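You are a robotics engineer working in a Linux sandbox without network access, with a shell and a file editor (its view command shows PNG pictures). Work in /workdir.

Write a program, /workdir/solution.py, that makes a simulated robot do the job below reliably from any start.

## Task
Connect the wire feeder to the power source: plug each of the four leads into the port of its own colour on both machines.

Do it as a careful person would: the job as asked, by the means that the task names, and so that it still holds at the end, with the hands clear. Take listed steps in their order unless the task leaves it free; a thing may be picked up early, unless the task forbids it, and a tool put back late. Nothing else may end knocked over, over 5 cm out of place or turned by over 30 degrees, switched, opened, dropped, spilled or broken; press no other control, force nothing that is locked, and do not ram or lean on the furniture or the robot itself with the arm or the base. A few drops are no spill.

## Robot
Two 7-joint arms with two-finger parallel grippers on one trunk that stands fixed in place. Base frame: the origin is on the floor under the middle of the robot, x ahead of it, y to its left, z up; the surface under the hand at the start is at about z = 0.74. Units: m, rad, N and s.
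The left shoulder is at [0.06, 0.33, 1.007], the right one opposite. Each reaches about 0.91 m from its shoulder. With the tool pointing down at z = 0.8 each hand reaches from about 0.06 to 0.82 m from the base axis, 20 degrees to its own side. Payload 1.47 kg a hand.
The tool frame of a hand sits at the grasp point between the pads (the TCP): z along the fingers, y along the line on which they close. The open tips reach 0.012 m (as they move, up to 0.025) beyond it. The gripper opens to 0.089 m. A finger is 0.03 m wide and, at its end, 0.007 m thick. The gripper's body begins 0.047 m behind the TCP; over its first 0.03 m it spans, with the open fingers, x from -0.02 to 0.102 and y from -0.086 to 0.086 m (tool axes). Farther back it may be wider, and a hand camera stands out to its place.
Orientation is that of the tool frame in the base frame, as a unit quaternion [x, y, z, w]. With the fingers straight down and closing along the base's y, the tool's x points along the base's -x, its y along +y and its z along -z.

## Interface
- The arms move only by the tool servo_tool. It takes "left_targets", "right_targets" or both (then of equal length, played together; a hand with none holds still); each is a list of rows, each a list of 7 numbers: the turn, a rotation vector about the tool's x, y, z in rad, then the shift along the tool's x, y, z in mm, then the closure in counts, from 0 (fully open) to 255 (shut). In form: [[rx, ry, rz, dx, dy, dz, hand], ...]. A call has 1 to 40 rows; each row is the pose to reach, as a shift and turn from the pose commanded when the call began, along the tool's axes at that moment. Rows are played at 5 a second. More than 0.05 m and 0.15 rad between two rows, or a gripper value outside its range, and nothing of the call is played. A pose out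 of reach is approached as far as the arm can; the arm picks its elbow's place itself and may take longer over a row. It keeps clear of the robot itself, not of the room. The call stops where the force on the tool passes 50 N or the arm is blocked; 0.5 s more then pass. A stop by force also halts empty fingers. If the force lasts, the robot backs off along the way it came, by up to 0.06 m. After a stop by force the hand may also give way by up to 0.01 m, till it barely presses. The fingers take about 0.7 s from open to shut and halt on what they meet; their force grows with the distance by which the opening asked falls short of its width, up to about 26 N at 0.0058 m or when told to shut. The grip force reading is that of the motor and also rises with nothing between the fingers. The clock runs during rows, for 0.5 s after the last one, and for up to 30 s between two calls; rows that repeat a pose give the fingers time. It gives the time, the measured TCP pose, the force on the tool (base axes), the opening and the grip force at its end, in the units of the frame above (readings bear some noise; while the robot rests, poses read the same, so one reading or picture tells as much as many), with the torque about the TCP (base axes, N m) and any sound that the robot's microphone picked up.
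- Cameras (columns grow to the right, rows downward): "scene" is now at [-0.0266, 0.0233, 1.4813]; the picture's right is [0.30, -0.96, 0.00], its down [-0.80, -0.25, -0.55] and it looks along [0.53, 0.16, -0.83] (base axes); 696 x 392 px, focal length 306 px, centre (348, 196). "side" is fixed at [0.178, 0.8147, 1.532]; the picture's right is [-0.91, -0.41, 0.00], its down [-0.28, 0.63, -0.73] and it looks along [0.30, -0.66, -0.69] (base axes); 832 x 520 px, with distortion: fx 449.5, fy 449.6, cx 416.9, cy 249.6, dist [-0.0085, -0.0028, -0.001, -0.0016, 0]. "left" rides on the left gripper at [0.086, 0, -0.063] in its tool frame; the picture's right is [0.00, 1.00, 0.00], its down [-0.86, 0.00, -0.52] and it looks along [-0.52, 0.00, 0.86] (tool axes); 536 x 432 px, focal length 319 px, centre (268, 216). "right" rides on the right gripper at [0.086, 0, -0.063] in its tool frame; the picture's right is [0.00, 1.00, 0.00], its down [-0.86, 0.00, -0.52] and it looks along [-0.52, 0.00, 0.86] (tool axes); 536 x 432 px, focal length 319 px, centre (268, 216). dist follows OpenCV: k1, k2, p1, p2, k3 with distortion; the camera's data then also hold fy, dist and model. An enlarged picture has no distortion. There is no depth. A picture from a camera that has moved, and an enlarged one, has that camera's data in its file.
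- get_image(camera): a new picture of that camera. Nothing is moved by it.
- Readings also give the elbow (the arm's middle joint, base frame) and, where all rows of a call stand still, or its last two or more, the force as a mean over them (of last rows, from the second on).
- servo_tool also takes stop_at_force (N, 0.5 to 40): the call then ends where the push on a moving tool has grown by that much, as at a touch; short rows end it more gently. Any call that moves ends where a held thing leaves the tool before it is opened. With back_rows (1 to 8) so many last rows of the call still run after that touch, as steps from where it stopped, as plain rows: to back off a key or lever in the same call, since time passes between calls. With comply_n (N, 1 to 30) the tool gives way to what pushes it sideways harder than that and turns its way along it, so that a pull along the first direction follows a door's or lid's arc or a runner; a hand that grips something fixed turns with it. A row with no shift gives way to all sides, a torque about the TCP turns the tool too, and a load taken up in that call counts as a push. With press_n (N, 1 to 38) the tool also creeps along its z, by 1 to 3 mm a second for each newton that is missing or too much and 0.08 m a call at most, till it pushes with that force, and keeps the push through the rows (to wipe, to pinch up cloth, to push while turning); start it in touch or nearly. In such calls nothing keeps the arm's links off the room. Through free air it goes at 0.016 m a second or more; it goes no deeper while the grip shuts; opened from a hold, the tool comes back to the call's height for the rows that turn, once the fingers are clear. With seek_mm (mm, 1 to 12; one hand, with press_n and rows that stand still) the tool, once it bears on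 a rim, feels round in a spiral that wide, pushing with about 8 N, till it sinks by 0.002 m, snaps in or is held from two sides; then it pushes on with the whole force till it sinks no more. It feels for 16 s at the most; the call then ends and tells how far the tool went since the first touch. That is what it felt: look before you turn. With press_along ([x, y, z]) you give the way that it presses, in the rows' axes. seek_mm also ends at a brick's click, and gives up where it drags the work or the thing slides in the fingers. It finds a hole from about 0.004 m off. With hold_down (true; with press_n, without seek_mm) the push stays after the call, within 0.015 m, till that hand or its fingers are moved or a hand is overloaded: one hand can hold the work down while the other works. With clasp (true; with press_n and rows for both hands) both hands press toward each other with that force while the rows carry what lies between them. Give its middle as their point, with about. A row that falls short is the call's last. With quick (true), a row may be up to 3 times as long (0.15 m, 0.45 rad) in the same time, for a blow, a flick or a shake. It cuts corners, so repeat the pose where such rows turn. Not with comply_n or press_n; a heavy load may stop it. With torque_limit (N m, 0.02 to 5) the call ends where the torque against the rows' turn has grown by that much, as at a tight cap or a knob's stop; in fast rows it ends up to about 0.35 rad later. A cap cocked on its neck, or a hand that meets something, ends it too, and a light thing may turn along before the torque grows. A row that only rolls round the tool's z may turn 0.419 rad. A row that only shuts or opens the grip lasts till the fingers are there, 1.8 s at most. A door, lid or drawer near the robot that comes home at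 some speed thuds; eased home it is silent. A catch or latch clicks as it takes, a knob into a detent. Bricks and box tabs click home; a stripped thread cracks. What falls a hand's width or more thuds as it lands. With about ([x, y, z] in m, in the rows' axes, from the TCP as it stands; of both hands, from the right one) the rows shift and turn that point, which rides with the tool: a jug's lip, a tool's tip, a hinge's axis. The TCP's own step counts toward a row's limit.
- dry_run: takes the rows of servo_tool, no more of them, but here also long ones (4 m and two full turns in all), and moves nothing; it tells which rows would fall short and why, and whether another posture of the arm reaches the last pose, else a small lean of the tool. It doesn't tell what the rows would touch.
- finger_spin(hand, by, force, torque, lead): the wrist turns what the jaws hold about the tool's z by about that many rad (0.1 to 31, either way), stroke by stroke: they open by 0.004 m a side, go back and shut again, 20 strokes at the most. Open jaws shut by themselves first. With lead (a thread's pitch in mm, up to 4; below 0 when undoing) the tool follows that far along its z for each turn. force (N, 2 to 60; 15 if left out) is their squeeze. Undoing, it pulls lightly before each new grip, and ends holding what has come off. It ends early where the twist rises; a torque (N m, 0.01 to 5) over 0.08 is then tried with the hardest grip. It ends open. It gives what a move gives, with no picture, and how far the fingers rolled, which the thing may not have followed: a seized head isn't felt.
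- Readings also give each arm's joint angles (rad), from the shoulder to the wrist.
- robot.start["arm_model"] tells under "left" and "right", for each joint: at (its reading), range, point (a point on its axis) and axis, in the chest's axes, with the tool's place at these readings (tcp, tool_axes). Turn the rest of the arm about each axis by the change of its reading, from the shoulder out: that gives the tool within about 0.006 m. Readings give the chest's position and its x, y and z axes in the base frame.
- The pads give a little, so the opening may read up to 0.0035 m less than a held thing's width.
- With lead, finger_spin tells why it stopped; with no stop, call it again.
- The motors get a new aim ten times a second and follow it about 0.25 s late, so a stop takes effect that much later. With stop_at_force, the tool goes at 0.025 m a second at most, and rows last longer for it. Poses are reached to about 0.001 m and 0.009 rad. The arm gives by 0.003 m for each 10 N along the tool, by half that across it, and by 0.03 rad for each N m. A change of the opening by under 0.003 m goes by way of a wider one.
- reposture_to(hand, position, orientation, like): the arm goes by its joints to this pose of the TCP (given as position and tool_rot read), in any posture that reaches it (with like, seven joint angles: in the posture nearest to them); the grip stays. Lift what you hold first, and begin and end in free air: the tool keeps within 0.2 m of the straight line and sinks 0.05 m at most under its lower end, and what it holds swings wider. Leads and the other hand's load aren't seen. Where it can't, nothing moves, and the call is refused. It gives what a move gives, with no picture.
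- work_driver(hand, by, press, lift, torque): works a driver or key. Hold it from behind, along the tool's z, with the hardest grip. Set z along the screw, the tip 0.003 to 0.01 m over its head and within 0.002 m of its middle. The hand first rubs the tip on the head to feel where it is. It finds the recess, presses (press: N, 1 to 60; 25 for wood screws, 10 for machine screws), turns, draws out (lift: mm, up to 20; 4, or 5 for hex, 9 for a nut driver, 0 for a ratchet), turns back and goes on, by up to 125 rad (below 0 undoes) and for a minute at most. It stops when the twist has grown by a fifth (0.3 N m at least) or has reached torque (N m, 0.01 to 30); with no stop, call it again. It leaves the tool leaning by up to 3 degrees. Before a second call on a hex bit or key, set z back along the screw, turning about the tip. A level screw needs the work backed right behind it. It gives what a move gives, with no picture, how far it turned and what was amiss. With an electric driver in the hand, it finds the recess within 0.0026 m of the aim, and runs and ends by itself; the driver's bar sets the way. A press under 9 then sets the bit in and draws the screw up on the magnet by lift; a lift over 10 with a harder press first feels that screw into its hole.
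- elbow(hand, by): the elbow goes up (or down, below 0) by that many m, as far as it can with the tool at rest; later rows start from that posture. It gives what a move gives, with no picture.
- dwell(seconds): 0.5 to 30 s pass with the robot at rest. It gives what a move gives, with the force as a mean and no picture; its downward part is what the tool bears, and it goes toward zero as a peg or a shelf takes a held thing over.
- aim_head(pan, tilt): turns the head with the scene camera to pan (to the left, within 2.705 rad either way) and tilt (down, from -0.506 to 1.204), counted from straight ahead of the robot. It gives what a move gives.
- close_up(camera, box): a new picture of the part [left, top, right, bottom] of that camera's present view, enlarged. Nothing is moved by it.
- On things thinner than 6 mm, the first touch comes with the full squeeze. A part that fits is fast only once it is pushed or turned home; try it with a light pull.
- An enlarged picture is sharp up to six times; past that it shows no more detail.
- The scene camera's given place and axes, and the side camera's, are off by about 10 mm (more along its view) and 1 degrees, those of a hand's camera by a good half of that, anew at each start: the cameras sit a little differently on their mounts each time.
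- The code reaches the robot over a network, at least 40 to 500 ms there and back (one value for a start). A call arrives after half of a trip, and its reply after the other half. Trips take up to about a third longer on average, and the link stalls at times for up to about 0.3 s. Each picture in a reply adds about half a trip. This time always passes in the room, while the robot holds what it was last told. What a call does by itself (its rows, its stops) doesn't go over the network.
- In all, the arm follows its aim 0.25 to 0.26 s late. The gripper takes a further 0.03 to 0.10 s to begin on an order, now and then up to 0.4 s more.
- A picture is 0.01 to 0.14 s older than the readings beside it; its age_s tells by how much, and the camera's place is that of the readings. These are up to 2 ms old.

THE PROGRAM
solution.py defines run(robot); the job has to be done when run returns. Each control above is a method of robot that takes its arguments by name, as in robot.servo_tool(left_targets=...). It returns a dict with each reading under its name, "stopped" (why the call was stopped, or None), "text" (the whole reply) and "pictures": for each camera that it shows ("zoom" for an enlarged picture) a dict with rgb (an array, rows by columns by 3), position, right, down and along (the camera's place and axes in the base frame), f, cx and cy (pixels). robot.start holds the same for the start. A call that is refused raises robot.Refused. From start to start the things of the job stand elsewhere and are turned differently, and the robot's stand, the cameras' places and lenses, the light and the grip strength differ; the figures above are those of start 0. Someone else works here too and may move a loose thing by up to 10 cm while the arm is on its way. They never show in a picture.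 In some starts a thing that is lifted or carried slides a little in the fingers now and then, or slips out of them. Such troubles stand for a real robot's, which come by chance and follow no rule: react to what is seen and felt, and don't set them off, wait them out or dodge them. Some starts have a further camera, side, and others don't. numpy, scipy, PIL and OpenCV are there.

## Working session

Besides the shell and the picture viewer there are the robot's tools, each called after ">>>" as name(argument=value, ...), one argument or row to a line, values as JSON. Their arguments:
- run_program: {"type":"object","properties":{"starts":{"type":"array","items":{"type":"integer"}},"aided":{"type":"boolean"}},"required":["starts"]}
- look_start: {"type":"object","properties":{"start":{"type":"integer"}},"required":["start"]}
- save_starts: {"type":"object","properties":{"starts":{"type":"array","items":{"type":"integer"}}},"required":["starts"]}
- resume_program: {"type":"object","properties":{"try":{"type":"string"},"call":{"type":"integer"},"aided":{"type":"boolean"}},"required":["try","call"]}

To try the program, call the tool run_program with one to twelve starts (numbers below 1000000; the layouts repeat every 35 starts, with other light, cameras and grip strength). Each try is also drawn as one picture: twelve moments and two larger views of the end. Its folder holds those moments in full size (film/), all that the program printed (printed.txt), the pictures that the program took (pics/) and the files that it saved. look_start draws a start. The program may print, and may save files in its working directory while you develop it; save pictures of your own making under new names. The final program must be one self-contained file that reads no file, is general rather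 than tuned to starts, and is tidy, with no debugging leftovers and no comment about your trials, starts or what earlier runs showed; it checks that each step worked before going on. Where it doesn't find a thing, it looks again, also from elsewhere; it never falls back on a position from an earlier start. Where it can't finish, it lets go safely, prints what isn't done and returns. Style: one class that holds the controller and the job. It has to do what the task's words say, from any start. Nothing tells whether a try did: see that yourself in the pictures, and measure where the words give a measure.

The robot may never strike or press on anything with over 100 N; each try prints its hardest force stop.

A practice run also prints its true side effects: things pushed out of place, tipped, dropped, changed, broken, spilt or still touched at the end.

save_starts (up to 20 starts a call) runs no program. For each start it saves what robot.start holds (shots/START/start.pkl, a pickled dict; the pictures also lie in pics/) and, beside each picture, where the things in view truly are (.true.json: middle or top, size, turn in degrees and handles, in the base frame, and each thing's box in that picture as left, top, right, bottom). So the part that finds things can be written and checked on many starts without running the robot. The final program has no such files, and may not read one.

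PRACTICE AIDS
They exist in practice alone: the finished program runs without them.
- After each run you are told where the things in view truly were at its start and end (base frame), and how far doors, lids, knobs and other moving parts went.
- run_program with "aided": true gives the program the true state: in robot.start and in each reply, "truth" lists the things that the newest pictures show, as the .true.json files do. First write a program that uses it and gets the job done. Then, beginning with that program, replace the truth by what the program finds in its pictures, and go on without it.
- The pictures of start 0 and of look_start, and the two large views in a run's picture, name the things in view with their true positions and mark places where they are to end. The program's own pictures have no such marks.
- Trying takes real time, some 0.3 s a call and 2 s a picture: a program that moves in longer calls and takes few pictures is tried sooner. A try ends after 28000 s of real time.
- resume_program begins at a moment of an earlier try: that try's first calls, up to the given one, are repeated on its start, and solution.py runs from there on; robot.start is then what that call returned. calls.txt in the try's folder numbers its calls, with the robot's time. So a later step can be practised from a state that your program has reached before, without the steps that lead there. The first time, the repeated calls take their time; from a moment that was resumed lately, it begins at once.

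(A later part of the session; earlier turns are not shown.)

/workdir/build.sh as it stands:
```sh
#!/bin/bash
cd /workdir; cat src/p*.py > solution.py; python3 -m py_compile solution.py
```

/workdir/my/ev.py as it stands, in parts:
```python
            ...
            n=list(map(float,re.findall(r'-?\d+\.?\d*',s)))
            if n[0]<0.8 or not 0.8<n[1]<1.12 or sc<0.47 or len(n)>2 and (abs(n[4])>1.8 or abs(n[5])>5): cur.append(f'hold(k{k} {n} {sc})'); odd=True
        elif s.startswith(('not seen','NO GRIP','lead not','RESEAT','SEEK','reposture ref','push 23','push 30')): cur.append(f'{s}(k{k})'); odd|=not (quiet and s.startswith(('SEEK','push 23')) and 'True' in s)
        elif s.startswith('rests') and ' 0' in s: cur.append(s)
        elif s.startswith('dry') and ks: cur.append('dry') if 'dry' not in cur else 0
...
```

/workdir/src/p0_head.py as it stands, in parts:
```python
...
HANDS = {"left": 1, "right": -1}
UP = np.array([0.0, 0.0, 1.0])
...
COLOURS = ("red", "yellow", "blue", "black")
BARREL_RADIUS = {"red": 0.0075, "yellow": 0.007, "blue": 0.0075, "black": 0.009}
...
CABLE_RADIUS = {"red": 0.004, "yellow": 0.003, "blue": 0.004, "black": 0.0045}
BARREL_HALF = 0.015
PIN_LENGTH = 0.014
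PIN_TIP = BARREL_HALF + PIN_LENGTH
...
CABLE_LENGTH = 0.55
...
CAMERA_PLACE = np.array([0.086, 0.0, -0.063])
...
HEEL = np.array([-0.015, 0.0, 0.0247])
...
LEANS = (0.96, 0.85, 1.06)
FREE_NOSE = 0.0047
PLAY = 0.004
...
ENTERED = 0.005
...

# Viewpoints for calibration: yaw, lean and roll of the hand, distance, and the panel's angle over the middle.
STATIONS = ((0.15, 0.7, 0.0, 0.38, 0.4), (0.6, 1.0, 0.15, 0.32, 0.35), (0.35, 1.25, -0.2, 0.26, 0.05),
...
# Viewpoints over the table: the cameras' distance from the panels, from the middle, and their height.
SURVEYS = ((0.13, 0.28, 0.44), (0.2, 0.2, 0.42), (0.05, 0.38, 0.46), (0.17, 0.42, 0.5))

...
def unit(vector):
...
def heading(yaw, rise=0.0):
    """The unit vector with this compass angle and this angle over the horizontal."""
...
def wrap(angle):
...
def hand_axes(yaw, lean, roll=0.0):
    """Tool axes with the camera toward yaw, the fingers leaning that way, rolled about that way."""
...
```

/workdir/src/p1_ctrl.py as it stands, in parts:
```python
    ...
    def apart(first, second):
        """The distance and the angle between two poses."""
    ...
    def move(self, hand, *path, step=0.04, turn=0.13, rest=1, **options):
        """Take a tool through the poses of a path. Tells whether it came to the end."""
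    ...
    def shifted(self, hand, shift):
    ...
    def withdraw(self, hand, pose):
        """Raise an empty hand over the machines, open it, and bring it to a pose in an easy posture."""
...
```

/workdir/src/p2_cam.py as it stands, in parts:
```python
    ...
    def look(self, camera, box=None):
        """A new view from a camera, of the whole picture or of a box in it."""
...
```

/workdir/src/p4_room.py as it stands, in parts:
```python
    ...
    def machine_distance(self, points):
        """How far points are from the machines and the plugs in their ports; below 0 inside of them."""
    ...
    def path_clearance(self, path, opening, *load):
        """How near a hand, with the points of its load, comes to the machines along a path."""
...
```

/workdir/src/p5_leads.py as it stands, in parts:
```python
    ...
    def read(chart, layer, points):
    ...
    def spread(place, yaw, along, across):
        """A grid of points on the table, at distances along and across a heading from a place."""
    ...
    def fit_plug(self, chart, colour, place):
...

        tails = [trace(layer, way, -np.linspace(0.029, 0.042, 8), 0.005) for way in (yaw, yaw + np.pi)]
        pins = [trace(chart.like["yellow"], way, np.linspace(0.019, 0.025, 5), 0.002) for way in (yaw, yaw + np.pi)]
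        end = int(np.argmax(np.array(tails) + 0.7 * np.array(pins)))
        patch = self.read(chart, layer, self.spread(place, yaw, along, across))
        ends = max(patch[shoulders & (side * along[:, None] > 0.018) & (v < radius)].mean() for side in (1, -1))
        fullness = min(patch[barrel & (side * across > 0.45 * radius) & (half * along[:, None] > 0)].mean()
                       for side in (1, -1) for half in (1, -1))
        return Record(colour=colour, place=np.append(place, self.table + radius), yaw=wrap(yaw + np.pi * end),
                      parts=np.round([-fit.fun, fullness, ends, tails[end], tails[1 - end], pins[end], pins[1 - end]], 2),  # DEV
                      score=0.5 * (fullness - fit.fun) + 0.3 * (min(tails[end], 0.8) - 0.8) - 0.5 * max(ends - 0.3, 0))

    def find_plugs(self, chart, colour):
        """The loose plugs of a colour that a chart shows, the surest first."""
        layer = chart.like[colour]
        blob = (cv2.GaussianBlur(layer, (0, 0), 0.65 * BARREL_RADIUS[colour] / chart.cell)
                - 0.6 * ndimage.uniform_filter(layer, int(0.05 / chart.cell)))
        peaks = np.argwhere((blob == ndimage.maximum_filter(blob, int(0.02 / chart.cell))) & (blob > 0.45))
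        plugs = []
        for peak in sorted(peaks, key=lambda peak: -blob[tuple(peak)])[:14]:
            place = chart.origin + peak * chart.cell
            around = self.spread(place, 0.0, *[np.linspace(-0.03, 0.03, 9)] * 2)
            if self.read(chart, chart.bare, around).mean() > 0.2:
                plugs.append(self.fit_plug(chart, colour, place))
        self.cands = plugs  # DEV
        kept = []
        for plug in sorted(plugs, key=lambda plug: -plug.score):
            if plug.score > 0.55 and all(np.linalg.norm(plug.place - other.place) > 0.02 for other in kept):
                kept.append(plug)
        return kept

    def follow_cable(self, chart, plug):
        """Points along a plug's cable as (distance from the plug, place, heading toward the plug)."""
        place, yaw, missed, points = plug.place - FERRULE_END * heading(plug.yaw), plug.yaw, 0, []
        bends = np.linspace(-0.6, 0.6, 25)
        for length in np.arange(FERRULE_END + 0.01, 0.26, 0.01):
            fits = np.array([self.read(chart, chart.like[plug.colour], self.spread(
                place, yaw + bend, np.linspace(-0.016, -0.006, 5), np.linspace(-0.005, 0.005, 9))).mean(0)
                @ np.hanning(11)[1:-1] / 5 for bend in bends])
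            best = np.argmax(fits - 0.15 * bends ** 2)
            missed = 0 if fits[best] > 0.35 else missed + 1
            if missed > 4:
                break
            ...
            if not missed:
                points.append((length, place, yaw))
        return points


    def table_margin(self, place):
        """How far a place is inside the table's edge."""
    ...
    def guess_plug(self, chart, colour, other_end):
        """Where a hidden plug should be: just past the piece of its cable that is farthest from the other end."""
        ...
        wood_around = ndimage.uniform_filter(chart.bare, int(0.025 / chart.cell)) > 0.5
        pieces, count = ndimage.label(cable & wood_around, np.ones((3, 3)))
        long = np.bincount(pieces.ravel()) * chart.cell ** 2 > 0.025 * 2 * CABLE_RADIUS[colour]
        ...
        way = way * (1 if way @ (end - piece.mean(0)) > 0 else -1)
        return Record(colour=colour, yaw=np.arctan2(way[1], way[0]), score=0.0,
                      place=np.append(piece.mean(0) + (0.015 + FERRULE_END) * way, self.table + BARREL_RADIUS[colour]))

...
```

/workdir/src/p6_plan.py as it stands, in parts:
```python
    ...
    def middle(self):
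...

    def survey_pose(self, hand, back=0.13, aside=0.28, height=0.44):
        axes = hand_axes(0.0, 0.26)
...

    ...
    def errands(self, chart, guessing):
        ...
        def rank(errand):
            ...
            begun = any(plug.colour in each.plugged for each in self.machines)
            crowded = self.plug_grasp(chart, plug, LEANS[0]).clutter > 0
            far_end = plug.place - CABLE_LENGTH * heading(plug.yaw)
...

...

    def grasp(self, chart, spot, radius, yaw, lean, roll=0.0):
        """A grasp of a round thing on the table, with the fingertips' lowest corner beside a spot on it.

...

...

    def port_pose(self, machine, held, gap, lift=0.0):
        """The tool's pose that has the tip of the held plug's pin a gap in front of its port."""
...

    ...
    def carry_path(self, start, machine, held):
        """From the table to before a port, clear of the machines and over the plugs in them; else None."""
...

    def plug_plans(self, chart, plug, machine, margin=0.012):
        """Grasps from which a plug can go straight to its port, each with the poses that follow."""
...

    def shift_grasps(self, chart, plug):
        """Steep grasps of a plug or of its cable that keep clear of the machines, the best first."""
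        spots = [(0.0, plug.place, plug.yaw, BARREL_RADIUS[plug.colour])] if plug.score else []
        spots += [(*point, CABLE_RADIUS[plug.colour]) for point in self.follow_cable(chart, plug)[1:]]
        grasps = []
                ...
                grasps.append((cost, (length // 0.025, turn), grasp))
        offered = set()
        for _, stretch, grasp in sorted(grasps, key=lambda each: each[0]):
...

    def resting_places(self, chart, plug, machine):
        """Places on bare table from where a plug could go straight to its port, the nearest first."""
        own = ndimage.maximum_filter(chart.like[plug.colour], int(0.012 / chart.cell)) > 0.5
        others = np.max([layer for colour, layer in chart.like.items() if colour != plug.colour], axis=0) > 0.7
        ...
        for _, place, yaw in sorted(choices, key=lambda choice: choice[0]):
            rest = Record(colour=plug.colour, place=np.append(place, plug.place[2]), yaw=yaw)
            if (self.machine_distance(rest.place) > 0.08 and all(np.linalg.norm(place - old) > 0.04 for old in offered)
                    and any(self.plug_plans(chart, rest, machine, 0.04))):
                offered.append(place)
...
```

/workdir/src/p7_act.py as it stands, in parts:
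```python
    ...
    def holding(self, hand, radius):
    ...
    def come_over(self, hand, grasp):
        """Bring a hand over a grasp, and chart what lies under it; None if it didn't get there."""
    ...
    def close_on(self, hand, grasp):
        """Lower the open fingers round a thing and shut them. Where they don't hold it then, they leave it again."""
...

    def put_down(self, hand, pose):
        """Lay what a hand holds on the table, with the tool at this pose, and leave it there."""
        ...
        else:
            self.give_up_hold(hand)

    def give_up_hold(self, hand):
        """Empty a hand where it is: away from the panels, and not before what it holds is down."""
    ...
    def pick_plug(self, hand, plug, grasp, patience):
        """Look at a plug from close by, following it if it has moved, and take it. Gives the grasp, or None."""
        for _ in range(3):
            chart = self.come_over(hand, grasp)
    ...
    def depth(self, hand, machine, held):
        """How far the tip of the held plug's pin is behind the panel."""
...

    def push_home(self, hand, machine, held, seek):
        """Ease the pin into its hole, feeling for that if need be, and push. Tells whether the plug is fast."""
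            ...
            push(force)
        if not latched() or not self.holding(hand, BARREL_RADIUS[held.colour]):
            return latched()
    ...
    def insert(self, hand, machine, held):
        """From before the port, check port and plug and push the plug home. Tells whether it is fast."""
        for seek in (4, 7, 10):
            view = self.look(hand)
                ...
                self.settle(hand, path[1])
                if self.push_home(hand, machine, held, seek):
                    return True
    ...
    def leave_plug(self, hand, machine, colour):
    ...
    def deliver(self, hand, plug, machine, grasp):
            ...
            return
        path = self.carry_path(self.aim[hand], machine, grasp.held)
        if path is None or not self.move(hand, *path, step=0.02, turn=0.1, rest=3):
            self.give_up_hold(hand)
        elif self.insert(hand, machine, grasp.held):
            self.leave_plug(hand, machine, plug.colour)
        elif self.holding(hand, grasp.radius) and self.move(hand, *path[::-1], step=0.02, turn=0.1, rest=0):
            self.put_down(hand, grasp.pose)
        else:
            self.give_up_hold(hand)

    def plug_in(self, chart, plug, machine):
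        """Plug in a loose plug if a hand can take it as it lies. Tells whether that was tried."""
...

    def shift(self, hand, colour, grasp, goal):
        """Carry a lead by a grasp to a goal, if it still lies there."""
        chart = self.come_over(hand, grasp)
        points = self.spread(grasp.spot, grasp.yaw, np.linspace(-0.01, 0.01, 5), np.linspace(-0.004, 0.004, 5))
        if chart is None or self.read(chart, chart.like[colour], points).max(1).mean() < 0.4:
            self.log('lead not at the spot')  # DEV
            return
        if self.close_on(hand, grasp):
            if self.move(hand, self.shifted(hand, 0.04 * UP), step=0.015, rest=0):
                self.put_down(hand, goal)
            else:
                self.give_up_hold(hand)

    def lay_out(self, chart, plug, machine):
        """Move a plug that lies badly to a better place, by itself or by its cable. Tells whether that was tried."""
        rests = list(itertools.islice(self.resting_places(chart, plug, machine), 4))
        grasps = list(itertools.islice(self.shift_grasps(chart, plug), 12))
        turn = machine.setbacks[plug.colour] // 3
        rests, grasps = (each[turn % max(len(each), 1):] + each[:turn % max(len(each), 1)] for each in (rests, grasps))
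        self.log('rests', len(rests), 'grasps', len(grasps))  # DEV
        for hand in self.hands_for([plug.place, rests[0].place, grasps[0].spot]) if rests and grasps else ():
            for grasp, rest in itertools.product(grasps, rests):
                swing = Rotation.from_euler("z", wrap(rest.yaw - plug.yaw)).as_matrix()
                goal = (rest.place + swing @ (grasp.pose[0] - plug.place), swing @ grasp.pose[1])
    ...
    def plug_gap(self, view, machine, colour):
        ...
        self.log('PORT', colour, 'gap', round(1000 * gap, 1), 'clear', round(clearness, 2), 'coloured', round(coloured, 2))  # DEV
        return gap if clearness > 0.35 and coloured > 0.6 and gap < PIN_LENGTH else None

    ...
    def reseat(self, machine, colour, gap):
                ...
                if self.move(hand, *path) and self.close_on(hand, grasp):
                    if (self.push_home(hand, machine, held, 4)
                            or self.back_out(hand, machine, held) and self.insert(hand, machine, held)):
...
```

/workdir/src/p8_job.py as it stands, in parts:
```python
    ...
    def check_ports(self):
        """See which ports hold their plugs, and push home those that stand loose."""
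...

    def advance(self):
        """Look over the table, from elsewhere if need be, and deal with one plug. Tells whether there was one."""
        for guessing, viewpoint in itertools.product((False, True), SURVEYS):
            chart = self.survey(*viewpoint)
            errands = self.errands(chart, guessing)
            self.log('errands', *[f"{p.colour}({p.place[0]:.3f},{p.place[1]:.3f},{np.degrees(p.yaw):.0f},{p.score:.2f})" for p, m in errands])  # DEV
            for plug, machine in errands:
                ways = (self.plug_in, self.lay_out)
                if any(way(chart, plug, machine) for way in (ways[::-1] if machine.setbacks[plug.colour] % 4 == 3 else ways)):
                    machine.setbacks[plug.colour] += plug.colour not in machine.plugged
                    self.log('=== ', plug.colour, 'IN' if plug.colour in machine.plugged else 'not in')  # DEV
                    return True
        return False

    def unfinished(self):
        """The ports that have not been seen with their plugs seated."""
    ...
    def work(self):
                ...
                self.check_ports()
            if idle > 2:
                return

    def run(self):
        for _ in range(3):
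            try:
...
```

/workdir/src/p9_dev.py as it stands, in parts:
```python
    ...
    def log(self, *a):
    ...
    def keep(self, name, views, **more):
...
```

```bash
cd /workdir && cp -r src src_bak1 && python3 - <<'E'
import re
def sub(path, old, new):
    s=open(path).read()
    assert s.count(old)==1,(path,old[:60],s.count(old))
    open(path,'w').write(s.replace(old,new))
def between(path, a, b, new):
    s=open(path).read()
    i=s.index(a); j=s.index(b,i) if b else len(s)
    open(path,'w').write(s[:i]+new+s[j:])
open('my/ed.py','w').write('''def sub(path, old, new):
    path='/workdir/src/'+path
    s=open(path).read()
    assert s.count(old)==1,(path,old[:60],s.count(old))
    open(path,'w').write(s.replace(old,new))
def between(path, a, b, new):
    path='/workdir/src/'+path
    s=open(path).read()
    i=s.index(a); j=s.index(b,i) if b else len(s)
    open(path,'w').write(s[:i]+new+s[j:])
''')
sub('src/p0_head.py','SURVEYS = ((0.13, 0.28, 0.44), (0.2, 0.2, 0.42), (0.05, 0.38, 0.46), (0.17, 0.42, 0.5))',
 'SURVEYS = ((0.13, 0.28, 0.45), (0.19, 0.19, 0.42), (0.04, 0.4, 0.47), (0.22, 0.42, 0.5))')
sub('src/p0_head.py','# Viewpoints for calibration','''# The pull, in N, at which a carried lead counts as caught.
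SNAG = 6

# Viewpoints for calibration''')
between('src/p6_plan.py','    def survey_pose','    def grasp(','''    def waiting(self, colour):
        """The machines whose port of a colour is still empty."""
        return [machine for machine in self.machines if colour not in machine.plugged]

    def survey_pose(self, hand, viewpoint=SURVEYS[0]):
        back, aside, height = viewpoint
        axes = hand_axes(0.0, 0.4)
        eye = np.array([self.middle[0] - back, self.middle[1] + aside * HANDS[hand], self.table + height])
        return eye - axes @ CAMERA_PLACE, axes

    def stand_by(self, viewpoint=SURVEYS[0]):
        """Bring both hands high over the table, the lower one first."""
        for hand in sorted(HANDS, key=lambda hand: self.aim[hand][0][2]):
            pose = self.survey_pose(hand, viewpoint)
            if max(self.apart(pose, self.aim[hand])) > 0.01:
                self.withdraw(hand, pose)

    def survey(self, thorough):
        """The loose plugs of each lead, looked for from one viewpoint after another till all are seen.

        The place of a plug that stays hidden is guessed from its cable.
        """
        loose, charts = {colour: [] for colour in COLOURS if self.waiting(colour)}, []
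        for viewpoint in SURVEYS[::-1] if thorough else SURVEYS:
            self.stand_by(viewpoint)
            views = [self.look(hand) for hand in HANDS]
            self.keep('survey', views)  # DEV
            charts.append(self.chart(views, self.middle - (0.15, 0.0, 0.0), np.array([0.4, 0.72]), 0.00125))
            for colour, plugs in loose.items():
                plugs[:] = self.distinct(plugs + self.find_plugs(charts[-1], colour))[:len(self.waiting(colour))]
            if not thorough and all(len(plugs) == len(self.waiting(colour)) for colour, plugs in loose.items()):
                break
        for colour, plugs in loose.items():
            if len(plugs) < len(self.waiting(colour)):
                ends = [self.port(machine, colour) for machine in self.machines if colour in machine.plugged]
                known = [*ends, *(plug.place for plug in plugs), self.middle][0]
                guesses = filter(None, (self.guess_plug(chart, colour, known) for chart in charts))
                plugs += sorted(guesses, key=lambda guess: np.linalg.norm(guess.place - known))[-1:]
        return loose

    def errands(self, loose):
        """Each loose plug with the machine that it goes to, in the order in which to take them.

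        A lead that is begun comes first, then those nearest to the panels, which the others would lie across.
        """
        def lead_rank(colour):
            waiting = self.waiting(colour)
            halves = [[plug.place, *(point[1] for point in self.follow_cable(plug))] for plug in loose[colour]]
            setbacks = max(machine.setbacks[colour] for machine in waiting)
            return (np.mean([self.machine_distance(np.array(half)).min() for half in halves])
                    + 0.15 * len(waiting) + 0.05 * max(setbacks - 4, 0))

        def end_rank(errand):
            plug, machine = errand
            port = self.port(machine, plug.colour)
            crowded = self.plug_grasp(plug, LEANS[0]).clutter > 0
            shoves_off = any(self.table_margin(port + CABLE_LENGTH * unit(other.place - port)) < 0.04
                             for other in loose[plug.colour] if other is not plug)
            return (self.machine_distance(plug.place) + 0.1 * crowded + 0.3 * shoves_off
                    + 0.3 * max(0.7 - plug.score, 0) + 0.05 * max(machine.setbacks[plug.colour] - 1, 0))

        errands = []
        for colour in sorted(filter(loose.get, loose), key=lead_rank):
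            pairings = [list(zip(loose[colour], order)) for order in itertools.permutations(self.waiting(colour))]
            errands += sorted(min(pairings, key=lambda pairs: sum(
                np.sum((plug.place - self.port(machine, colour)) ** 2) for plug, machine in pairs)), key=end_rank)
        return errands

''')
between('src/p6_plan.py','    def grasp(','    def port_pose','''    def grasp(self, chart, spot, radius, yaw, lean):
        """A grasp of a round thing on the table, with the fingertips' lowest corner beside a spot on it.

        Its clutter is the area, in square mm, of the leads that lie where the fingers would come down.
        """
        axes = hand_axes(yaw, lean)
        place = np.append(spot[:2], 0.0) - axes @ (HEEL * (np.clip(lean / 0.5, -1, 1), 0, 1))
        place[2] = self.table + 0.001 - min(HEEL * (side, 0, 1) @ axes[2] for side in (1, -1))
        along = np.arange(-0.017, 0.011 if lean > 0.6 else 0.02, 0.001)
        across = np.arange(radius + 0.003, radius + PLAY + 0.0095, 0.001)
        flanks = self.read(chart, chart.lead, self.spread(spot, yaw, along, np.concatenate([across, -across])))
        return Record(pose=(place, axes), spot=spot, opening=2 * (radius + PLAY), radius=radius, yaw=yaw, lean=lean,
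                      hover=(place + 0.045 * UP - 0.03 * np.sin(lean) * heading(yaw), axes),
                      clutter=max(np.sum(flanks > 0.6) - 12, 0))

    def plug_grasp(self, plug, lean):
        """The leaning grasp that leaves a plug's nose free, and how the plug then sits in the hand."""
        heel = plug.place + heading(plug.yaw) * (BARREL_HALF - FREE_NOSE + 2 * HEEL[0] * np.cos(lean))
        grasp = self.grasp(plug.chart, heel, BARREL_RADIUS[plug.colour], plug.yaw, lean)
        grasp.held = Record(colour=plug.colour, lean=lean,
                            tip=grasp.pose[1].T @ (plug.place + PIN_TIP * heading(plug.yaw) - grasp.pose[0]))
        return grasp

''')
s=open('src/p6_plan.py').read()
s=s.replace('def plug_plans(self, chart, plug,','def plug_plans(self, plug,').replace('self.plug_grasp(chart, plug,','self.plug_grasp(plug,')
s=s.replace('self.plug_plans(chart, rest,','self.plug_plans(rest,').replace('self.follow_cable(chart, plug)','self.follow_cable(plug)')
s=s.replace('def resting_places(self, chart, plug, machine):','def resting_places(self, plug, machine):')
s=s.replace('''        own = ndimage''','''        chart = plug.chart
        own = ndimage''').replace('rest = Record(colour=plug.colour, place','rest = Record(colour=plug.colour, chart=chart, place')
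open('src/p6_plan.py','w').write(s)
between('src/p6_plan.py','    def shift_grasps','        offered = set()','''    def shift_grasps(self, plug):
        """Steep grasps of a plug or of its cable that keep clear of the machines, the best first."""
        spots = [(0.0, plug.place, plug.yaw, BARREL_RADIUS[plug.colour])] if plug.score else []
        spots += [(*point, CABLE_RADIUS[plug.colour]) for point in self.follow_cable(plug)[1:]]
        grasps = []
        for (length, spot, yaw, radius), turn, lean in itertools.product(
                spots, (0.0, np.pi), (0.0, 0.3, -0.3, 0.6, -0.6)):
            if abs(wrap(yaw + turn)) < 2.2:
                grasp = self.grasp(plug.chart, spot, radius, wrap(yaw + turn), lean)
                cost = length + 0.04 * (length > 0) + 0.005 * grasp.clutter + 0.06 * abs(lean) + 0.01 * abs(grasp.yaw)
                grasps.append((cost, (length // 0.025, turn), grasp))
''')
# leads
sub('src/p5_leads.py','return Record(colour=colour, place=np.append(place, self.table + radius), yaw=wrap(yaw + np.pi * end),',
 'return Record(colour=colour, chart=chart, place=np.append(place, self.table + radius), yaw=wrap(yaw + np.pi * end),')
sub('src/p5_leads.py','''        self.cands = plugs  # DEV
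        kept = []
        for plug in sorted(plugs, key=lambda plug: -plug.score):
            if plug.score > 0.55 and all(''','''        self.cands = plugs  # DEV
        return self.distinct([plug for plug in plugs if plug.score > 0.55])

    @staticmethod
    def distinct(plugs):
        """The surest sighting of each plug, the surest first."""
        kept = []
        for plug in sorted(plugs, key=lambda plug: -plug.score):
            if all(''')
sub('src/p5_leads.py','def follow_cable(self, chart, plug):','def follow_cable(self, plug):')
sub('src/p5_leads.py','self.read(chart, chart.like[plug.colour], self.spread(','self.read(plug.chart, plug.chart.like[plug.colour], self.spread(')
sub('src/p5_leads.py','return points\n\n\n','return points\n\n')
sub('src/p5_leads.py','pieces, count = ndimage.label(cable & wood_around, np.ones((3, 3)))','pieces = ndimage.label(cable & wood_around, np.ones((3, 3)))[0]')
sub('src/p5_leads.py','return Record(colour=colour, yaw=np.arctan2','return Record(colour=colour, chart=chart, yaw=np.arctan2')

# handling
s=open('src/p7_act.py').read()
for a in ('plug_grasp','plug_plans','resting_places','shift_grasps'):
    s=s.replace(f'self.{a}(chart, plug',f'self.{a}(plug')
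s=s.replace('def plug_in(self, chart, plug','def plug_in(self, plug').replace('def lay_out(self, chart, plug','def lay_out(self, plug')
open('src/p7_act.py','w').write(s)
between('src/p7_act.py','    def put_down','    def give_up_hold','''    def carry(self, hand, *path):
        """Take a lead along a path; where it is caught, go back the same way. Tells whether it came to the end."""
        start = self.aim[hand]
        if self.move(hand, *path, step=0.02, turn=0.1, rest=3, stop_at_force=SNAG):
            return True
        if self.readings[hand + "_grip_width"] > 0.002 and "held thing left" not in self.readings["text"]:
            self.log('SNAG')  # DEV
            come = self.apart(start, self.aim[hand])[0]
            passed = itertools.takewhile(lambda pose: self.apart(start, pose)[0] < come, path)
            self.move(hand, *list(passed)[::-1], (start[0] + 0.01 * UP, start[1]), step=0.02, turn=0.1)
        return False

''')
between('src/p7_act.py','    def push_home','        if not latched() or not self.holding','''    def push_home(self, hand, machine, held):
        """Ease the pin into its hole, feeling for that if need be, and push. Tells whether the plug is fast."""
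        inward, earlier = heading(machine.yaw), len(self.sounds)

        def latched():
            return self.sounds[earlier:][-1:] == ["snap"]

        stroke = PIN_LENGTH + 0.003 - self.depth(hand, machine, held)
        self.move(hand, self.shifted(hand, stroke * inward), step=0.0012, stop_at_force=3)
        self.log('touch depth', self.depth(hand, machine, held), latched())  # DEV
        for entered, push in ((-PIN_LENGTH, {"press_n": 20, "seek_mm": 7, "rest": 4}),
                              (ENTERED, {"press_n": 24, "comply_n": 2, "rest": 14})):
            if (not latched() and self.holding(hand, BARREL_RADIUS[held.colour])
                    and entered < self.depth(hand, machine, held) < PIN_LENGTH + 0.003):
                self.move(hand, self.aim[hand], press_along=(inward @ self.aim[hand][1]).tolist(), **push)
                self.log('push', push['press_n'], 'depth', self.depth(hand, machine, held), latched())  # DEV
''')
sub('src/p7_act.py','for seek in (4, 7, 10):','for _ in range(3):')
sub('src/p7_act.py','self.push_home(hand, machine, held, seek)','self.push_home(hand, machine, held)')
sub('src/p7_act.py','self.push_home(hand, machine, held, 4)','self.push_home(hand, machine, held)')
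between('src/p7_act.py','        path = self.carry_path(self.aim[hand], machine, grasp.held)','    def plug_in','''        path = self.carry_path(self.aim[hand], machine, grasp.held)
        if path is not None and self.carry(hand, *path):
            if self.insert(hand, machine, grasp.held):
                self.leave_plug(hand, machine, plug.colour)
                return
            if self.holding(hand, grasp.radius):
                self.carry(hand, *path[::-1])
        self.put_down(hand)

''')
s=open('src/p7_act.py').read().replace('give_up_hold','put_down'); open('src/p7_act.py','w').write(s)
s=open('src/p8_job.py').read().replace('give_up_hold','put_down'); open('src/p8_job.py','w').write(s)
between('src/p7_act.py','    def shift(self','    def lay_out','''    def shift(self, hand, colour, grasp, goal):
        """Centre a grasp on its lead from close by, if that still lies there, and carry the lead to a goal."""
        across = np.arange(-0.02, 0.0201, 0.001)
        for _ in range(3):
            chart = self.come_over(hand, grasp)
            if chart is None:
                return
            points = self.spread(grasp.spot, grasp.yaw, np.linspace(-0.008, 0.008, 5), across)
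            profile = ndimage.gaussian_filter1d(self.read(chart, chart.like[colour], points).mean(0), 500 * grasp.radius)
            best = np.argmax(profile - 5 * np.abs(across))
            spot = grasp.spot + 0.85 * across[best] * heading(grasp.yaw + np.pi / 2)
            grasp = self.grasp(chart, spot, grasp.radius, grasp.yaw, grasp.lean)
            self.log('centre', across[best], profile[best], 'clutter', grasp.clutter)  # DEV
            if profile[best] < 0.4 or self.path_clearance([grasp.hover, grasp.pose], grasp.opening) < 0.004:
                self.log('lead not at the spot')  # DEV
                return
            if abs(across[best]) < 0.006:
                if self.close_on(hand, grasp):
                    self.carry(hand, self.shifted(hand, 0.04 * UP), (goal[0] + 0.04 * UP, goal[1]))
                    self.put_down(hand)
                return

''')
sub('src/p7_act.py','coloured > 0.6 and','coloured > 0.45 and')
between('src/p8_job.py','    def advance','    def unfinished','''    def advance(self):
        """Look over the table and deal with one plug. Tells whether there was one that a hand could get at."""
        for thorough in (False, True):
            errands = self.errands(self.survey(thorough))
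            self.log('errands', *[f"{p.colour}({p.place[0]:.3f},{p.place[1]:.3f},{np.degrees(p.yaw):.0f},{p.score:.2f})" for p, m in errands])  # DEV
            for plug, machine in errands:
                ways = (self.plug_in, self.lay_out)
                if any(way(plug, machine) for way in (ways[::-1] if machine.setbacks[plug.colour] % 4 == 3 else ways)):
                    machine.setbacks[plug.colour] += plug.colour not in machine.plugged
                    self.log('=== ', plug.colour, 'IN' if plug.colour in machine.plugged else 'not in')  # DEV
                    return True
        return False

''')
E
./build.sh; sed -n '/def put_down/,/def measure_hold/p' src/p7_act.py; grep -h -m3 -o 'stopped in row.*held thing left.*' runs/010*/log.txt | head -3; grep -h 'held thing left' runs/0*/log.txt | sed 's/ q \[[^]]*\]//' | cut -c1-120 | head -20
```

```text
    def put_down(self, hand):
        """Empty a hand where it is: away from the panels, and not before what it holds is down."""
        nearest = min(self.machines, key=lambda machine: np.linalg.norm(machine.middle - self.aim[hand][0]))
        back = max(0.04 - self.path_clearance([self.aim[hand]], 0.018), 0.0)
        self.move(hand, self.shifted(hand, -back * heading(nearest.yaw)), step=0.008, rest=0)
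        if not self.opening[hand] and self.readings[hand + "_grip_width"] > 0.002:
            place, axes = self.aim[hand]
            height = (place[2] + self.hand_points(0.018) @ axes[2]).min() - self.table
            self.move(hand, self.shifted(hand, (0.002 - height) * UP), step=0.004, stop_at_force=4)
        self.let_go(hand, 0.04 * UP)

    def measure_hold(self, view, held):
stopped in row 8 (right hand): the held thing left the tool; the commanded pose is now the measured one
stopped in row 3 (right hand): the held thing left the tool; the commanded pose is now the measured one
stopped in row 8 (left hand): the held thing left the tool; the commanded pose is now the measured one
[361.5]    . l [0.5836, 0.3756, 0.8332] err 186.0 0.826 F [-0.1, -1.2, 0.6] w 0.0 stopped in row 8 (left hand): the held
[931.5]    . l [0.6366, 0.1301, 0.831] err 230.0 1.261 F [0.7, -0.7, 0.2] w 0.0 stopped in row 4 (left hand): the held t
[180.8]    . l [0.5018, 0.1768, 0.8309] err 251.6 0.702 F [-0.7, -2.2, 0.6] w 0.0 stopped in row 4 (left hand): the held
[705.2]    . l [0.4829, 0.2416, 0.8293] err 180.2 1.100 F [-0.4, -0.1, -0.2] w 0.0003 stopped in row 4 (left hand): the 
[1030.5]    . l [0.4618, 0.0761, 0.829] err 352.6 1.256 F [-2.1, 0.8, -0.2] w 0.0 stopped in row 4 (left hand): the held
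[266.5]    . l [0.6244, 0.07, 0.8304] err 324.4 1.240 F [-1.5, -1.0, 0.0] w 0.0 stopped in row 4 (left hand): the held t
[557.6]    . r [0.5752, -0.1673, 0.8315] err 201.2 1.430 F [-0.6, 1.4, 0.5] w 0.0 stopped in row 4 (right hand): the hel
[752.0]    . r [0.5839, -0.0408, 0.831] err 315.4 1.076 F [-1.5, 0.3, 0.4] w 0.0 stopped in row 4 (right hand): the held
[958.6]    . l [0.4209, 0.2934, 0.8324] err 193.3 1.377 F [-0.3, -1.5, 0.5] w 0.0001 stopped in row 8 (left hand): the h
[1068.2]    . l [0.6183, 0.1366, 0.8263] err 266.5 1.264 F [-0.8, -1.1, 0.8] w 0.0 stopped in row 4 (left hand): the hel
[62.1]    . l [0.556, 0.47, 0.8084] err 35.3 0.531 F [0.0, 0.3, -0.2] w 0.0001 stops so far: 1 stopped in row 3 (left ha
[113.5]    . l [0.5397, 0.4607, 0.8118] err 46.4 0.115 F [-0.2, -0.2, -0.1] w 0.0 stops so far: 1 stopped in row 3 (left
[344.5]    . r [0.5282, -0.1824, 0.8306] err 93.4 1.190 F [0.2, 0.8, -0.3] w 0.0 stops so far: 1 stopped in row 4 (right
[350.2]    . l [0.5683, 0.1425, 0.8302] err 171.1 1.062 F [-0.8, -0.6, 0.3] w 0.0 stopped in row 4 (left hand): the held
[839.4]    . r [0.5623, -0.0134, 0.8304] err 322.8 1.510 F [-1.8, 0.4, -0.2] w 0.0 stopped in row 4 (right hand): the he
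[978.6]    . l [0.4486, 0.3718, 0.8313] err 322.1 0.676 F [0.0, -1.5, 0.7] w 0.0003 stopped in row 7 (left hand): the he
[1004.4]    . l [0.382, 0.1993, 0.8361] err 155.6 0.881 F [0.0, -1.0, 0.1] w 0.0 stopped in row 9 (left hand): the held 
[1223.4]    . l [0.5533, 0.2004, 0.8303] err 232.1 1.036 F [-0.8, 0.5, -0.2] w 0.0001 stopped in row 4 (left hand): the 
[87.8]    . l [0.5216, 0.2186, 0.8087] err 39.8 0.636 F [-0.1, 0.3, -0.2] w 0.0004 stopped in row 2 (left hand): the hel
[810.3]    . r [0.5424, -0.1335, 0.8274] err 267.3 1.563 F [-1.0, 0.2, 0.2] w 0.0002 stopped in row 4 (right hand): the 
```

```bash
cd /workdir && python3 - <<'E'
import sys; sys.path.insert(0,'my')
from ed import *
sub('p7_act.py',' and "held thing left" not in self.readings["text"]','')
sub('p8_job.py','''            if idle > 2:
                return
''','''            if idle > 2:
                return
        if self.measured:
            self.check_ports()
''')
s=open('my/ev.py').read()
s=s.replace("'SEEK','reposture ref','push 23','push 30'","'SNAG','reposture ref','push 24'").replace("odd|=not (quiet and s.startswith(('SEEK','push 23')) and 'True' in s)","odd=True")
s=s.replace("        elif s.startswith('rests')","        elif s.startswith('push 20') and 'False' in s: cur.append(s); odd=True\n        elif s.startswith('errands') and ',0.00)' in s: cur.append('GUESS')\n        elif s.startswith('rests')")
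open('my/ev.py','w').write(s)
E
./build.sh
```

```text
(no output)
```

>>> run_program(
  starts=[9,10,11,12,14,18],
)

```text
start 9: the program ran to its end; ended at 647 s after 355 calls; force stops 0; side effects: none; picture: runs/012_start9/film.png
truly, at the start (base frame, m): blue water hose middle [0.43, 0.016, 0.744]; blue plug middle [0.424, 0.318, 0.747], turned 1.0 degrees; blue plug middle [0.437, -0.285, 0.747], turned -179.0 degrees; yellow gas hose middle [0.345, 0.082, 0.743]; yellow plug middle [0.378, 0.381, 0.747], turned -4.0 degrees; yellow plug middle [0.283, -0.212, 0.747], turned 170.0 degrees; black power cable middle [0.333, 0.002, 0.746]; black plug middle [0.272, 0.296, 0.749], turned 7.0 degrees; black plug middle [0.372, -0.295, 0.749], turned -179.0 degrees; red return hose middle [0.515, 0.168, 0.744]; red plug middle [0.564, 0.466, 0.747], turned -10.0 degrees; red plug middle [0.461, -0.129, 0.747], turned 170.0 degrees; power source middle [0.686, 0.271, 0.855], turned -90.0 degrees; wire feeder middle [0.652, -0.062, 0.835], turned -97.0 degrees
truly, at the end (base frame, m): blue water hose middle [0.401, 0.118, 0.765]; blue plug middle [0.543, 0.303, 0.79], turned -90.0 degrees; blue plug middle [0.506, -0.078, 0.79], turned -96.0 degrees; yellow gas hose middle [0.383, 0.148, 0.766]; yellow plug middle [0.543, 0.175, 0.79], turned -91.0 degrees; yellow plug middle [0.521, 0.05, 0.79], turned -97.0 degrees; black power cable middle [0.402, 0.187, 0.77]; black plug middle [0.543, 0.367, 0.79], turned -89.0 degrees; black plug middle [0.514, -0.014, 0.79], turned -97.0 degrees; red return hose middle [0.399, 0.07, 0.763]; red plug middle [0.543, 0.239, 0.79], turned -90.0 degrees; red plug middle [0.499, -0.141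, 0.79], turned -98.0 degrees; white sample box lid flap middle [0.417, -0.599, 0.741], turned to 0.0 degrees (shut 90.0, open 0.0)
truly, parts that move: white sample box lid flap turns from 90 (shut) to 0 (open) degrees: 0 at the start, 0 to 0 on the way, 0 at the end; white sample box lid turns from 90 (shut) to 0 (open) degrees: 0 at the start, 0 to 0 on the way, 0 at the end; white sample box right lid wing turns from 90 (shut) to 0 (open) degrees: 0 at the start, 0 to 0 on the way, 0 at the end; white sample box left lid wing turns from 90 (shut) to 0 (open) degrees: 0 at the start, 0 to 0 on the way, 0 at the end
Done: all four leads are seated in both machines.
setbacks [{'red': 1, 'blue': 1}, {'red': 1, 'blue': 1}]

start 10: the program ran to its end; ended at 835 s after 520 calls; force stops 0; side effects: none; picture: runs/012_start10/film.png
truly, at the start (base frame, m): blue water hose middle [0.284, 0.07, 0.744]; blue plug middle [0.254, 0.37, 0.747], turned 6.0 degrees; blue plug middle [0.313, -0.231, 0.747], turned -174.0 degrees; yellow gas hose middle [0.338, 0.087, 0.743]; yellow plug middle [0.305, 0.387, 0.747], turned 6.0 degrees; yellow plug middle [0.369, -0.214, 0.747], turned -174.0 degrees; black power cable middle [0.416, -0.055, 0.746]; black plug middle [0.382, 0.246, 0.749], turned 6.0 degrees; black plug middle [0.438, -0.356, 0.749], turned -177.0 degrees; red return hose middle [0.433, 0.018, 0.744]; red plug middle [0.45, 0.319, 0.747], turned -3.0 degrees; red plug middle [0.411, -0.283, 0.747], turned 177.0 degrees; power source middle [0.652, 0.191, 0.855], turned -90.0 degrees
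truly, at the end (base frame, m): blue water hose middle [0.385, 0.051, 0.772]; blue plug middle [0.508, 0.222, 0.79], turned -89.0 degrees; blue plug middle [0.523, -0.143, 0.79], turned -94.0 degrees; yellow gas hose middle [0.365, 0.049, 0.765]; yellow plug middle [0.509, 0.095, 0.79], turned -90.0 degrees; yellow plug middle [0.53, -0.016, 0.79], turned -93.0 degrees; black power cable middle [0.391, 0.09, 0.762]; black plug middle [0.508, 0.286, 0.79], turned -88.0 degrees; black plug middle [0.526, -0.079, 0.79], turned -93.0 degrees; red return hose middle [0.397, 0.009, 0.766]; red plug middle [0.509, 0.159, 0.79], turned -91.0 degrees; red plug middle [0.519, -0.206, 0.79], turned -96.0 degrees; white sample box lid flap middle [0.417, -0.649, 0.741], turned to 0.0 degrees (shut 90.0, open 0.0)
truly, parts that move: white sample box lid flap turns from 90 (shut) to 0 (open) degrees: 0 at the start, 0 to 0 on the way, 0 at the end
Done: all four leads are seated in both machines.
setbacks [{'red': 1}, {'red': 1, 'yellow': 1}]

start 11: the program ran to its end; ended at 556 s after 340 calls; force stops 0; side effects: none; picture: runs/012_start11/film.png
truly, at the start (base frame, m): blue water hose middle [0.314, 0.139, 0.744]; blue plug middle [0.317, 0.441, 0.747], turned 0.0 degrees; blue plug middle [0.312, -0.163, 0.747], turned 180.0 degrees; yellow gas hose middle [0.457, 0.144, 0.743]; yellow plug middle [0.437, 0.445, 0.747], turned 4.0 degrees; yellow plug middle [0.475, -0.157, 0.747], turned -177.0 degrees; black power cable middle [0.442, -0.002, 0.746]; black plug middle [0.492, 0.294, 0.749], turned -15.0 degrees; black plug middle [0.397, -0.299, 0.749], turned 170.0 degrees; red return hose middle [0.551, 0.013, 0.744]; red plug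 middle [0.544, 0.315, 0.747], turned 1.0 degrees; red plug middle [0.554, -0.289, 0.747], turned -179.0 degrees
truly, at the end (base frame, m): blue water hose middle [0.448, 0.09, 0.771]; blue plug middle [0.579, 0.28, 0.79], turned -81.0 degrees; blue plug middle [0.579, -0.097, 0.79], turned -90.0 degrees; yellow gas hose middle [0.437, 0.109, 0.764]; yellow plug middle [0.598, 0.154, 0.79], turned -82.0 degrees; yellow plug middle [0.578, 0.031, 0.79], turned -90.0 degrees; black power cable middle [0.447, 0.151, 0.763]; black plug middle [0.569, 0.343, 0.79], turned -81.0 degrees; black plug middle [0.578, -0.033, 0.79], turned -90.0 degrees; red return hose middle [0.458, 0.025, 0.762]; red plug middle [0.589, 0.217, 0.79], turned -81.0 degrees; red plug middle [0.578, -0.161, 0.79], turned -91.0 degrees; white sample box lid flap middle [0.417, -0.6, 0.741], turned to 0.0 degrees (shut 90.0, open 0.0)
truly, parts that move: white sample box lid flap turns from 90 (shut) to 0 (open) degrees: 0 at the start, 0 to 0 on the way, 0 at the end; white sample box right lid wing turns from 90 (shut) to 0 (open) degrees: 0 at the start, 0 to 0 on the way, 0 at the end; white sample box lid turns from 90 (shut) to 0 (open) degrees: 0 at the start, 0 to 0 on the way, 0 at the end
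Done: all four leads are seated in both machines.
setbacks [{'red': 1}, {'black': 1}]

start 12: the program ran to its end; ended at 548 s after 331 calls; force stops 0; side effects: none; picture: runs/012_start12/film.png
truly, at the start (base frame, m): blue water hose middle [0.367, -0.078, 0.744]; blue plug middle [0.396, 0.222, 0.748], turned -10.0 degrees; blue plug middle [0.348, -0.379, 0.747], turned 176.0 degrees; yellow gas hose middle [0.412, 0.055, 0.743]; yellow plug middle [0.373, 0.355, 0.747], turned 5.0 degrees; yellow plug middle [0.45, -0.244, 0.747], turned -173.0 degrees; black power cable middle [0.502, 0.061, 0.744]; black plug middle [0.501, 0.363, 0.749], turned 0.0 degrees; black plug middle [0.498, -0.241, 0.749], turned 180.0 degrees; red return hose middle [0.584, -0.013, 0.744]; red plug middle [0.533, 0.284, 0.747], turned 9.0 degrees; red plug middle [0.63, -0.312, 0.747], turned -171.0 degrees
truly, at the end (base frame, m): blue water hose middle [0.502, 0.022, 0.768]; blue plug middle [0.61, 0.21, 0.79], turned -81.0 degrees; blue plug middle [0.657, -0.164, 0.79], turned -94.0 degrees; yellow gas hose middle [0.492, 0.032, 0.765]; yellow plug middle [0.629, 0.084, 0.79], turned -82.0 degrees; yellow plug middle [0.663, -0.036, 0.79], turned -93.0 degrees; black power cable middle [0.503, 0.079, 0.764]; black plug middle [0.601, 0.273, 0.79], turned -81.0 degrees; black plug middle [0.66, -0.1, 0.79], turned -93.0 degrees; red return hose middle [0.511, -0.047, 0.761]; red plug middle [0.619, 0.147, 0.79], turned -81.0 degrees; red plug middle [0.653, -0.228, 0.79], turned -94.0 degrees
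truly, parts that move: white sample box lid flap turns from 90 (shut) to 0 (open) degrees: 0 at the start, 0 to 0 on the way, 0 at the end; white sample box right lid wing turns from 90 (shut) to 0 (open) degrees: 0 at the start, 0 to 0 on the way, 0 at the end; white sample box lid turns from 90 (shut) to 0 (open) degrees: 0 at the start, 0 to 0 on the way, 0 at the end
Done: all four leads are seated in both machines.
setbacks [{'red': 2}, {'red': 1}]

start 14: the program ran to its end; ended at 1684 s after 957 calls; force stops 1, the hardest at 54 N; side effects: hook power lead is still touched; picture: runs/012_start14/film.png
truly, at the start (base frame, m): blue water hose middle [0.288, 0.122, 0.744]; blue plug middle [0.292, 0.424, 0.747], turned -1.0 degrees; blue plug middle [0.284, -0.18, 0.747], turned 179.0 degrees; yellow gas hose middle [0.386, 0.136, 0.743]; yellow plug middle [0.421, 0.436, 0.747], turned -7.0 degrees; yellow plug middle [0.349, -0.164, 0.747], turned 173.0 degrees; black power cable middle [0.489, 0.127, 0.748]; black plug middle [0.489, 0.43, 0.75], turned -179.0 degrees; black plug middle [0.484, -0.175, 0.75], turned -3.0 degrees; red return hose middle [0.534, 0.029, 0.744]; red plug middle [0.469, 0.32, 0.747], turned 5.0 degrees; red plug middle [0.595, -0.266, 0.747], turned -170.0 degrees
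truly, at the end (base frame, m): blue water hose middle [0.442, 0.087, 0.767]; blue plug middle [0.574, 0.261, 0.79], turned -80.0 degrees; blue plug middle [0.576, -0.1, 0.79], turned -91.0 degrees; yellow gas hose middle [0.479, 0.163, 0.771]; yellow plug middle [0.593, 0.135, 0.79], turned -83.0 degrees; yellow plug middle [0.578, 0.029, 0.79], turned -92.0 degrees; black power cable middle [0.334, 0.228, 0.751]; black plug middle [0.148, 0.265, 0.616], turned -101.0 degrees; black plug middle [0.563, 0.324, 0.79], turned 101.0 degrees; red return hose middle [0.46, 0.049, 0.766]; red plug middle [0.582, 0.198, 0.789], turned -84.0 degrees; red plug middle [0.574, -0.163, 0.79], turned -93.0 degrees; white sample box lid flap middle [0.417, -0.6, 0.741], turned to 0.0 degrees (shut 90.0, open 0.0)
truly, parts that move: white sample box lid flap turns from 90 (shut) to 0 (open) degrees: 0 at the start, 0 to 0 on the way, 0 at the end; white sample box right lid wing turns from 90 (shut) to 0 (open) degrees: 0 at the start, 0 to 0 on the way, 0 at the end; white sample box lid turns from 90 (shut) to 0 (open) degrees: 0 at the start, 0 to 0 on the way, 0 at the end
Not done: no plug was seen seated in the black port of the right machine.
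setbacks [{'red': 6}, {'red': 1, 'black': 30}]

start 18: the program ran to its end; ended at 630 s after 344 calls; force stops 0; side effects: none; picture: runs/012_start18/film.png
truly, at the start (base frame, m): blue water hose middle [0.37, 0.028, 0.745]; blue plug middle [0.292, 0.319, 0.748], turned 26.0 degrees; blue plug middle [0.41, -0.271, 0.747], turned -170.0 degrees; yellow gas hose middle [0.32, 0.047, 0.743]; yellow plug middle [0.363, 0.347, 0.747], turned 0.0 degrees; yellow plug middle [0.272, -0.252, 0.747], turned 174.0 degrees; black power cable middle [0.359, 0.019, 0.746]; black plug middle [0.386, 0.32, 0.749], turned -5.0 degrees; black plug middle [0.312, -0.279, 0.749], turned 169.0 degrees; red return hose middle [0.474, 0.018, 0.744]; red plug middle [0.43, 0.317, 0.747], turned 8.0 degrees; red plug middle [0.513, -0.281, 0.747], turned -172.0 degrees; power source middle [0.645, 0.256, 0.855], turned -92.0 degrees; wire feeder middle [0.648, -0.069, 0.835], turned -93.0 degrees
truly, at the end (base frame, m): blue water hose middle [0.379, 0.107, 0.765]; blue plug middle [0.503, 0.293, 0.79], turned -91.0 degrees; blue plug middle [0.503, -0.093, 0.79], turned -94.0 degrees; yellow gas hose middle [0.352, 0.121, 0.764]; yellow plug middle [0.498, 0.165, 0.79], turned -91.0 degrees; yellow plug middle [0.511, 0.035, 0.79], turned -94.0 degrees; black power cable middle [0.383, 0.17, 0.763]; black plug middle [0.505, 0.357, 0.789], turned -90.0 degrees; black plug middle [0.507, -0.029, 0.79], turned -94.0 degrees; red return hose middle [0.38, 0.042, 0.761]; red plug middle [0.501, 0.229, 0.79], turned -91.0 degrees; red plug middle [0.5, -0.157, 0.79], turned -94.0 degrees; white sample box lid flap middle [0.417, -0.6, 0.741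], turned to 0.0 degrees (shut 90.0, open 0.0)
truly, parts that move: white sample box lid flap turns from 90 (shut) to 0 (open) degrees: 0 at the start, 0 to 0 on the way, 0 at the end; white sample box right lid wing turns from 90 (shut) to 0 (open) degrees: 0 at the start, 0 to 0 on the way, 0 at the end; white sample box lid turns from 90 (shut) to 0 (open) degrees: 0 at the start, 0 to 0 on the way, 0 at the end; white sample box left lid wing turns from 90 (shut) to 0 (open) degrees: 0 at the start, 0 to 0 on the way, 0 at the end
Done: all four leads are seated in both machines.
setbacks [{'red': 1, 'yellow': 1}, {'red': 2}]
```

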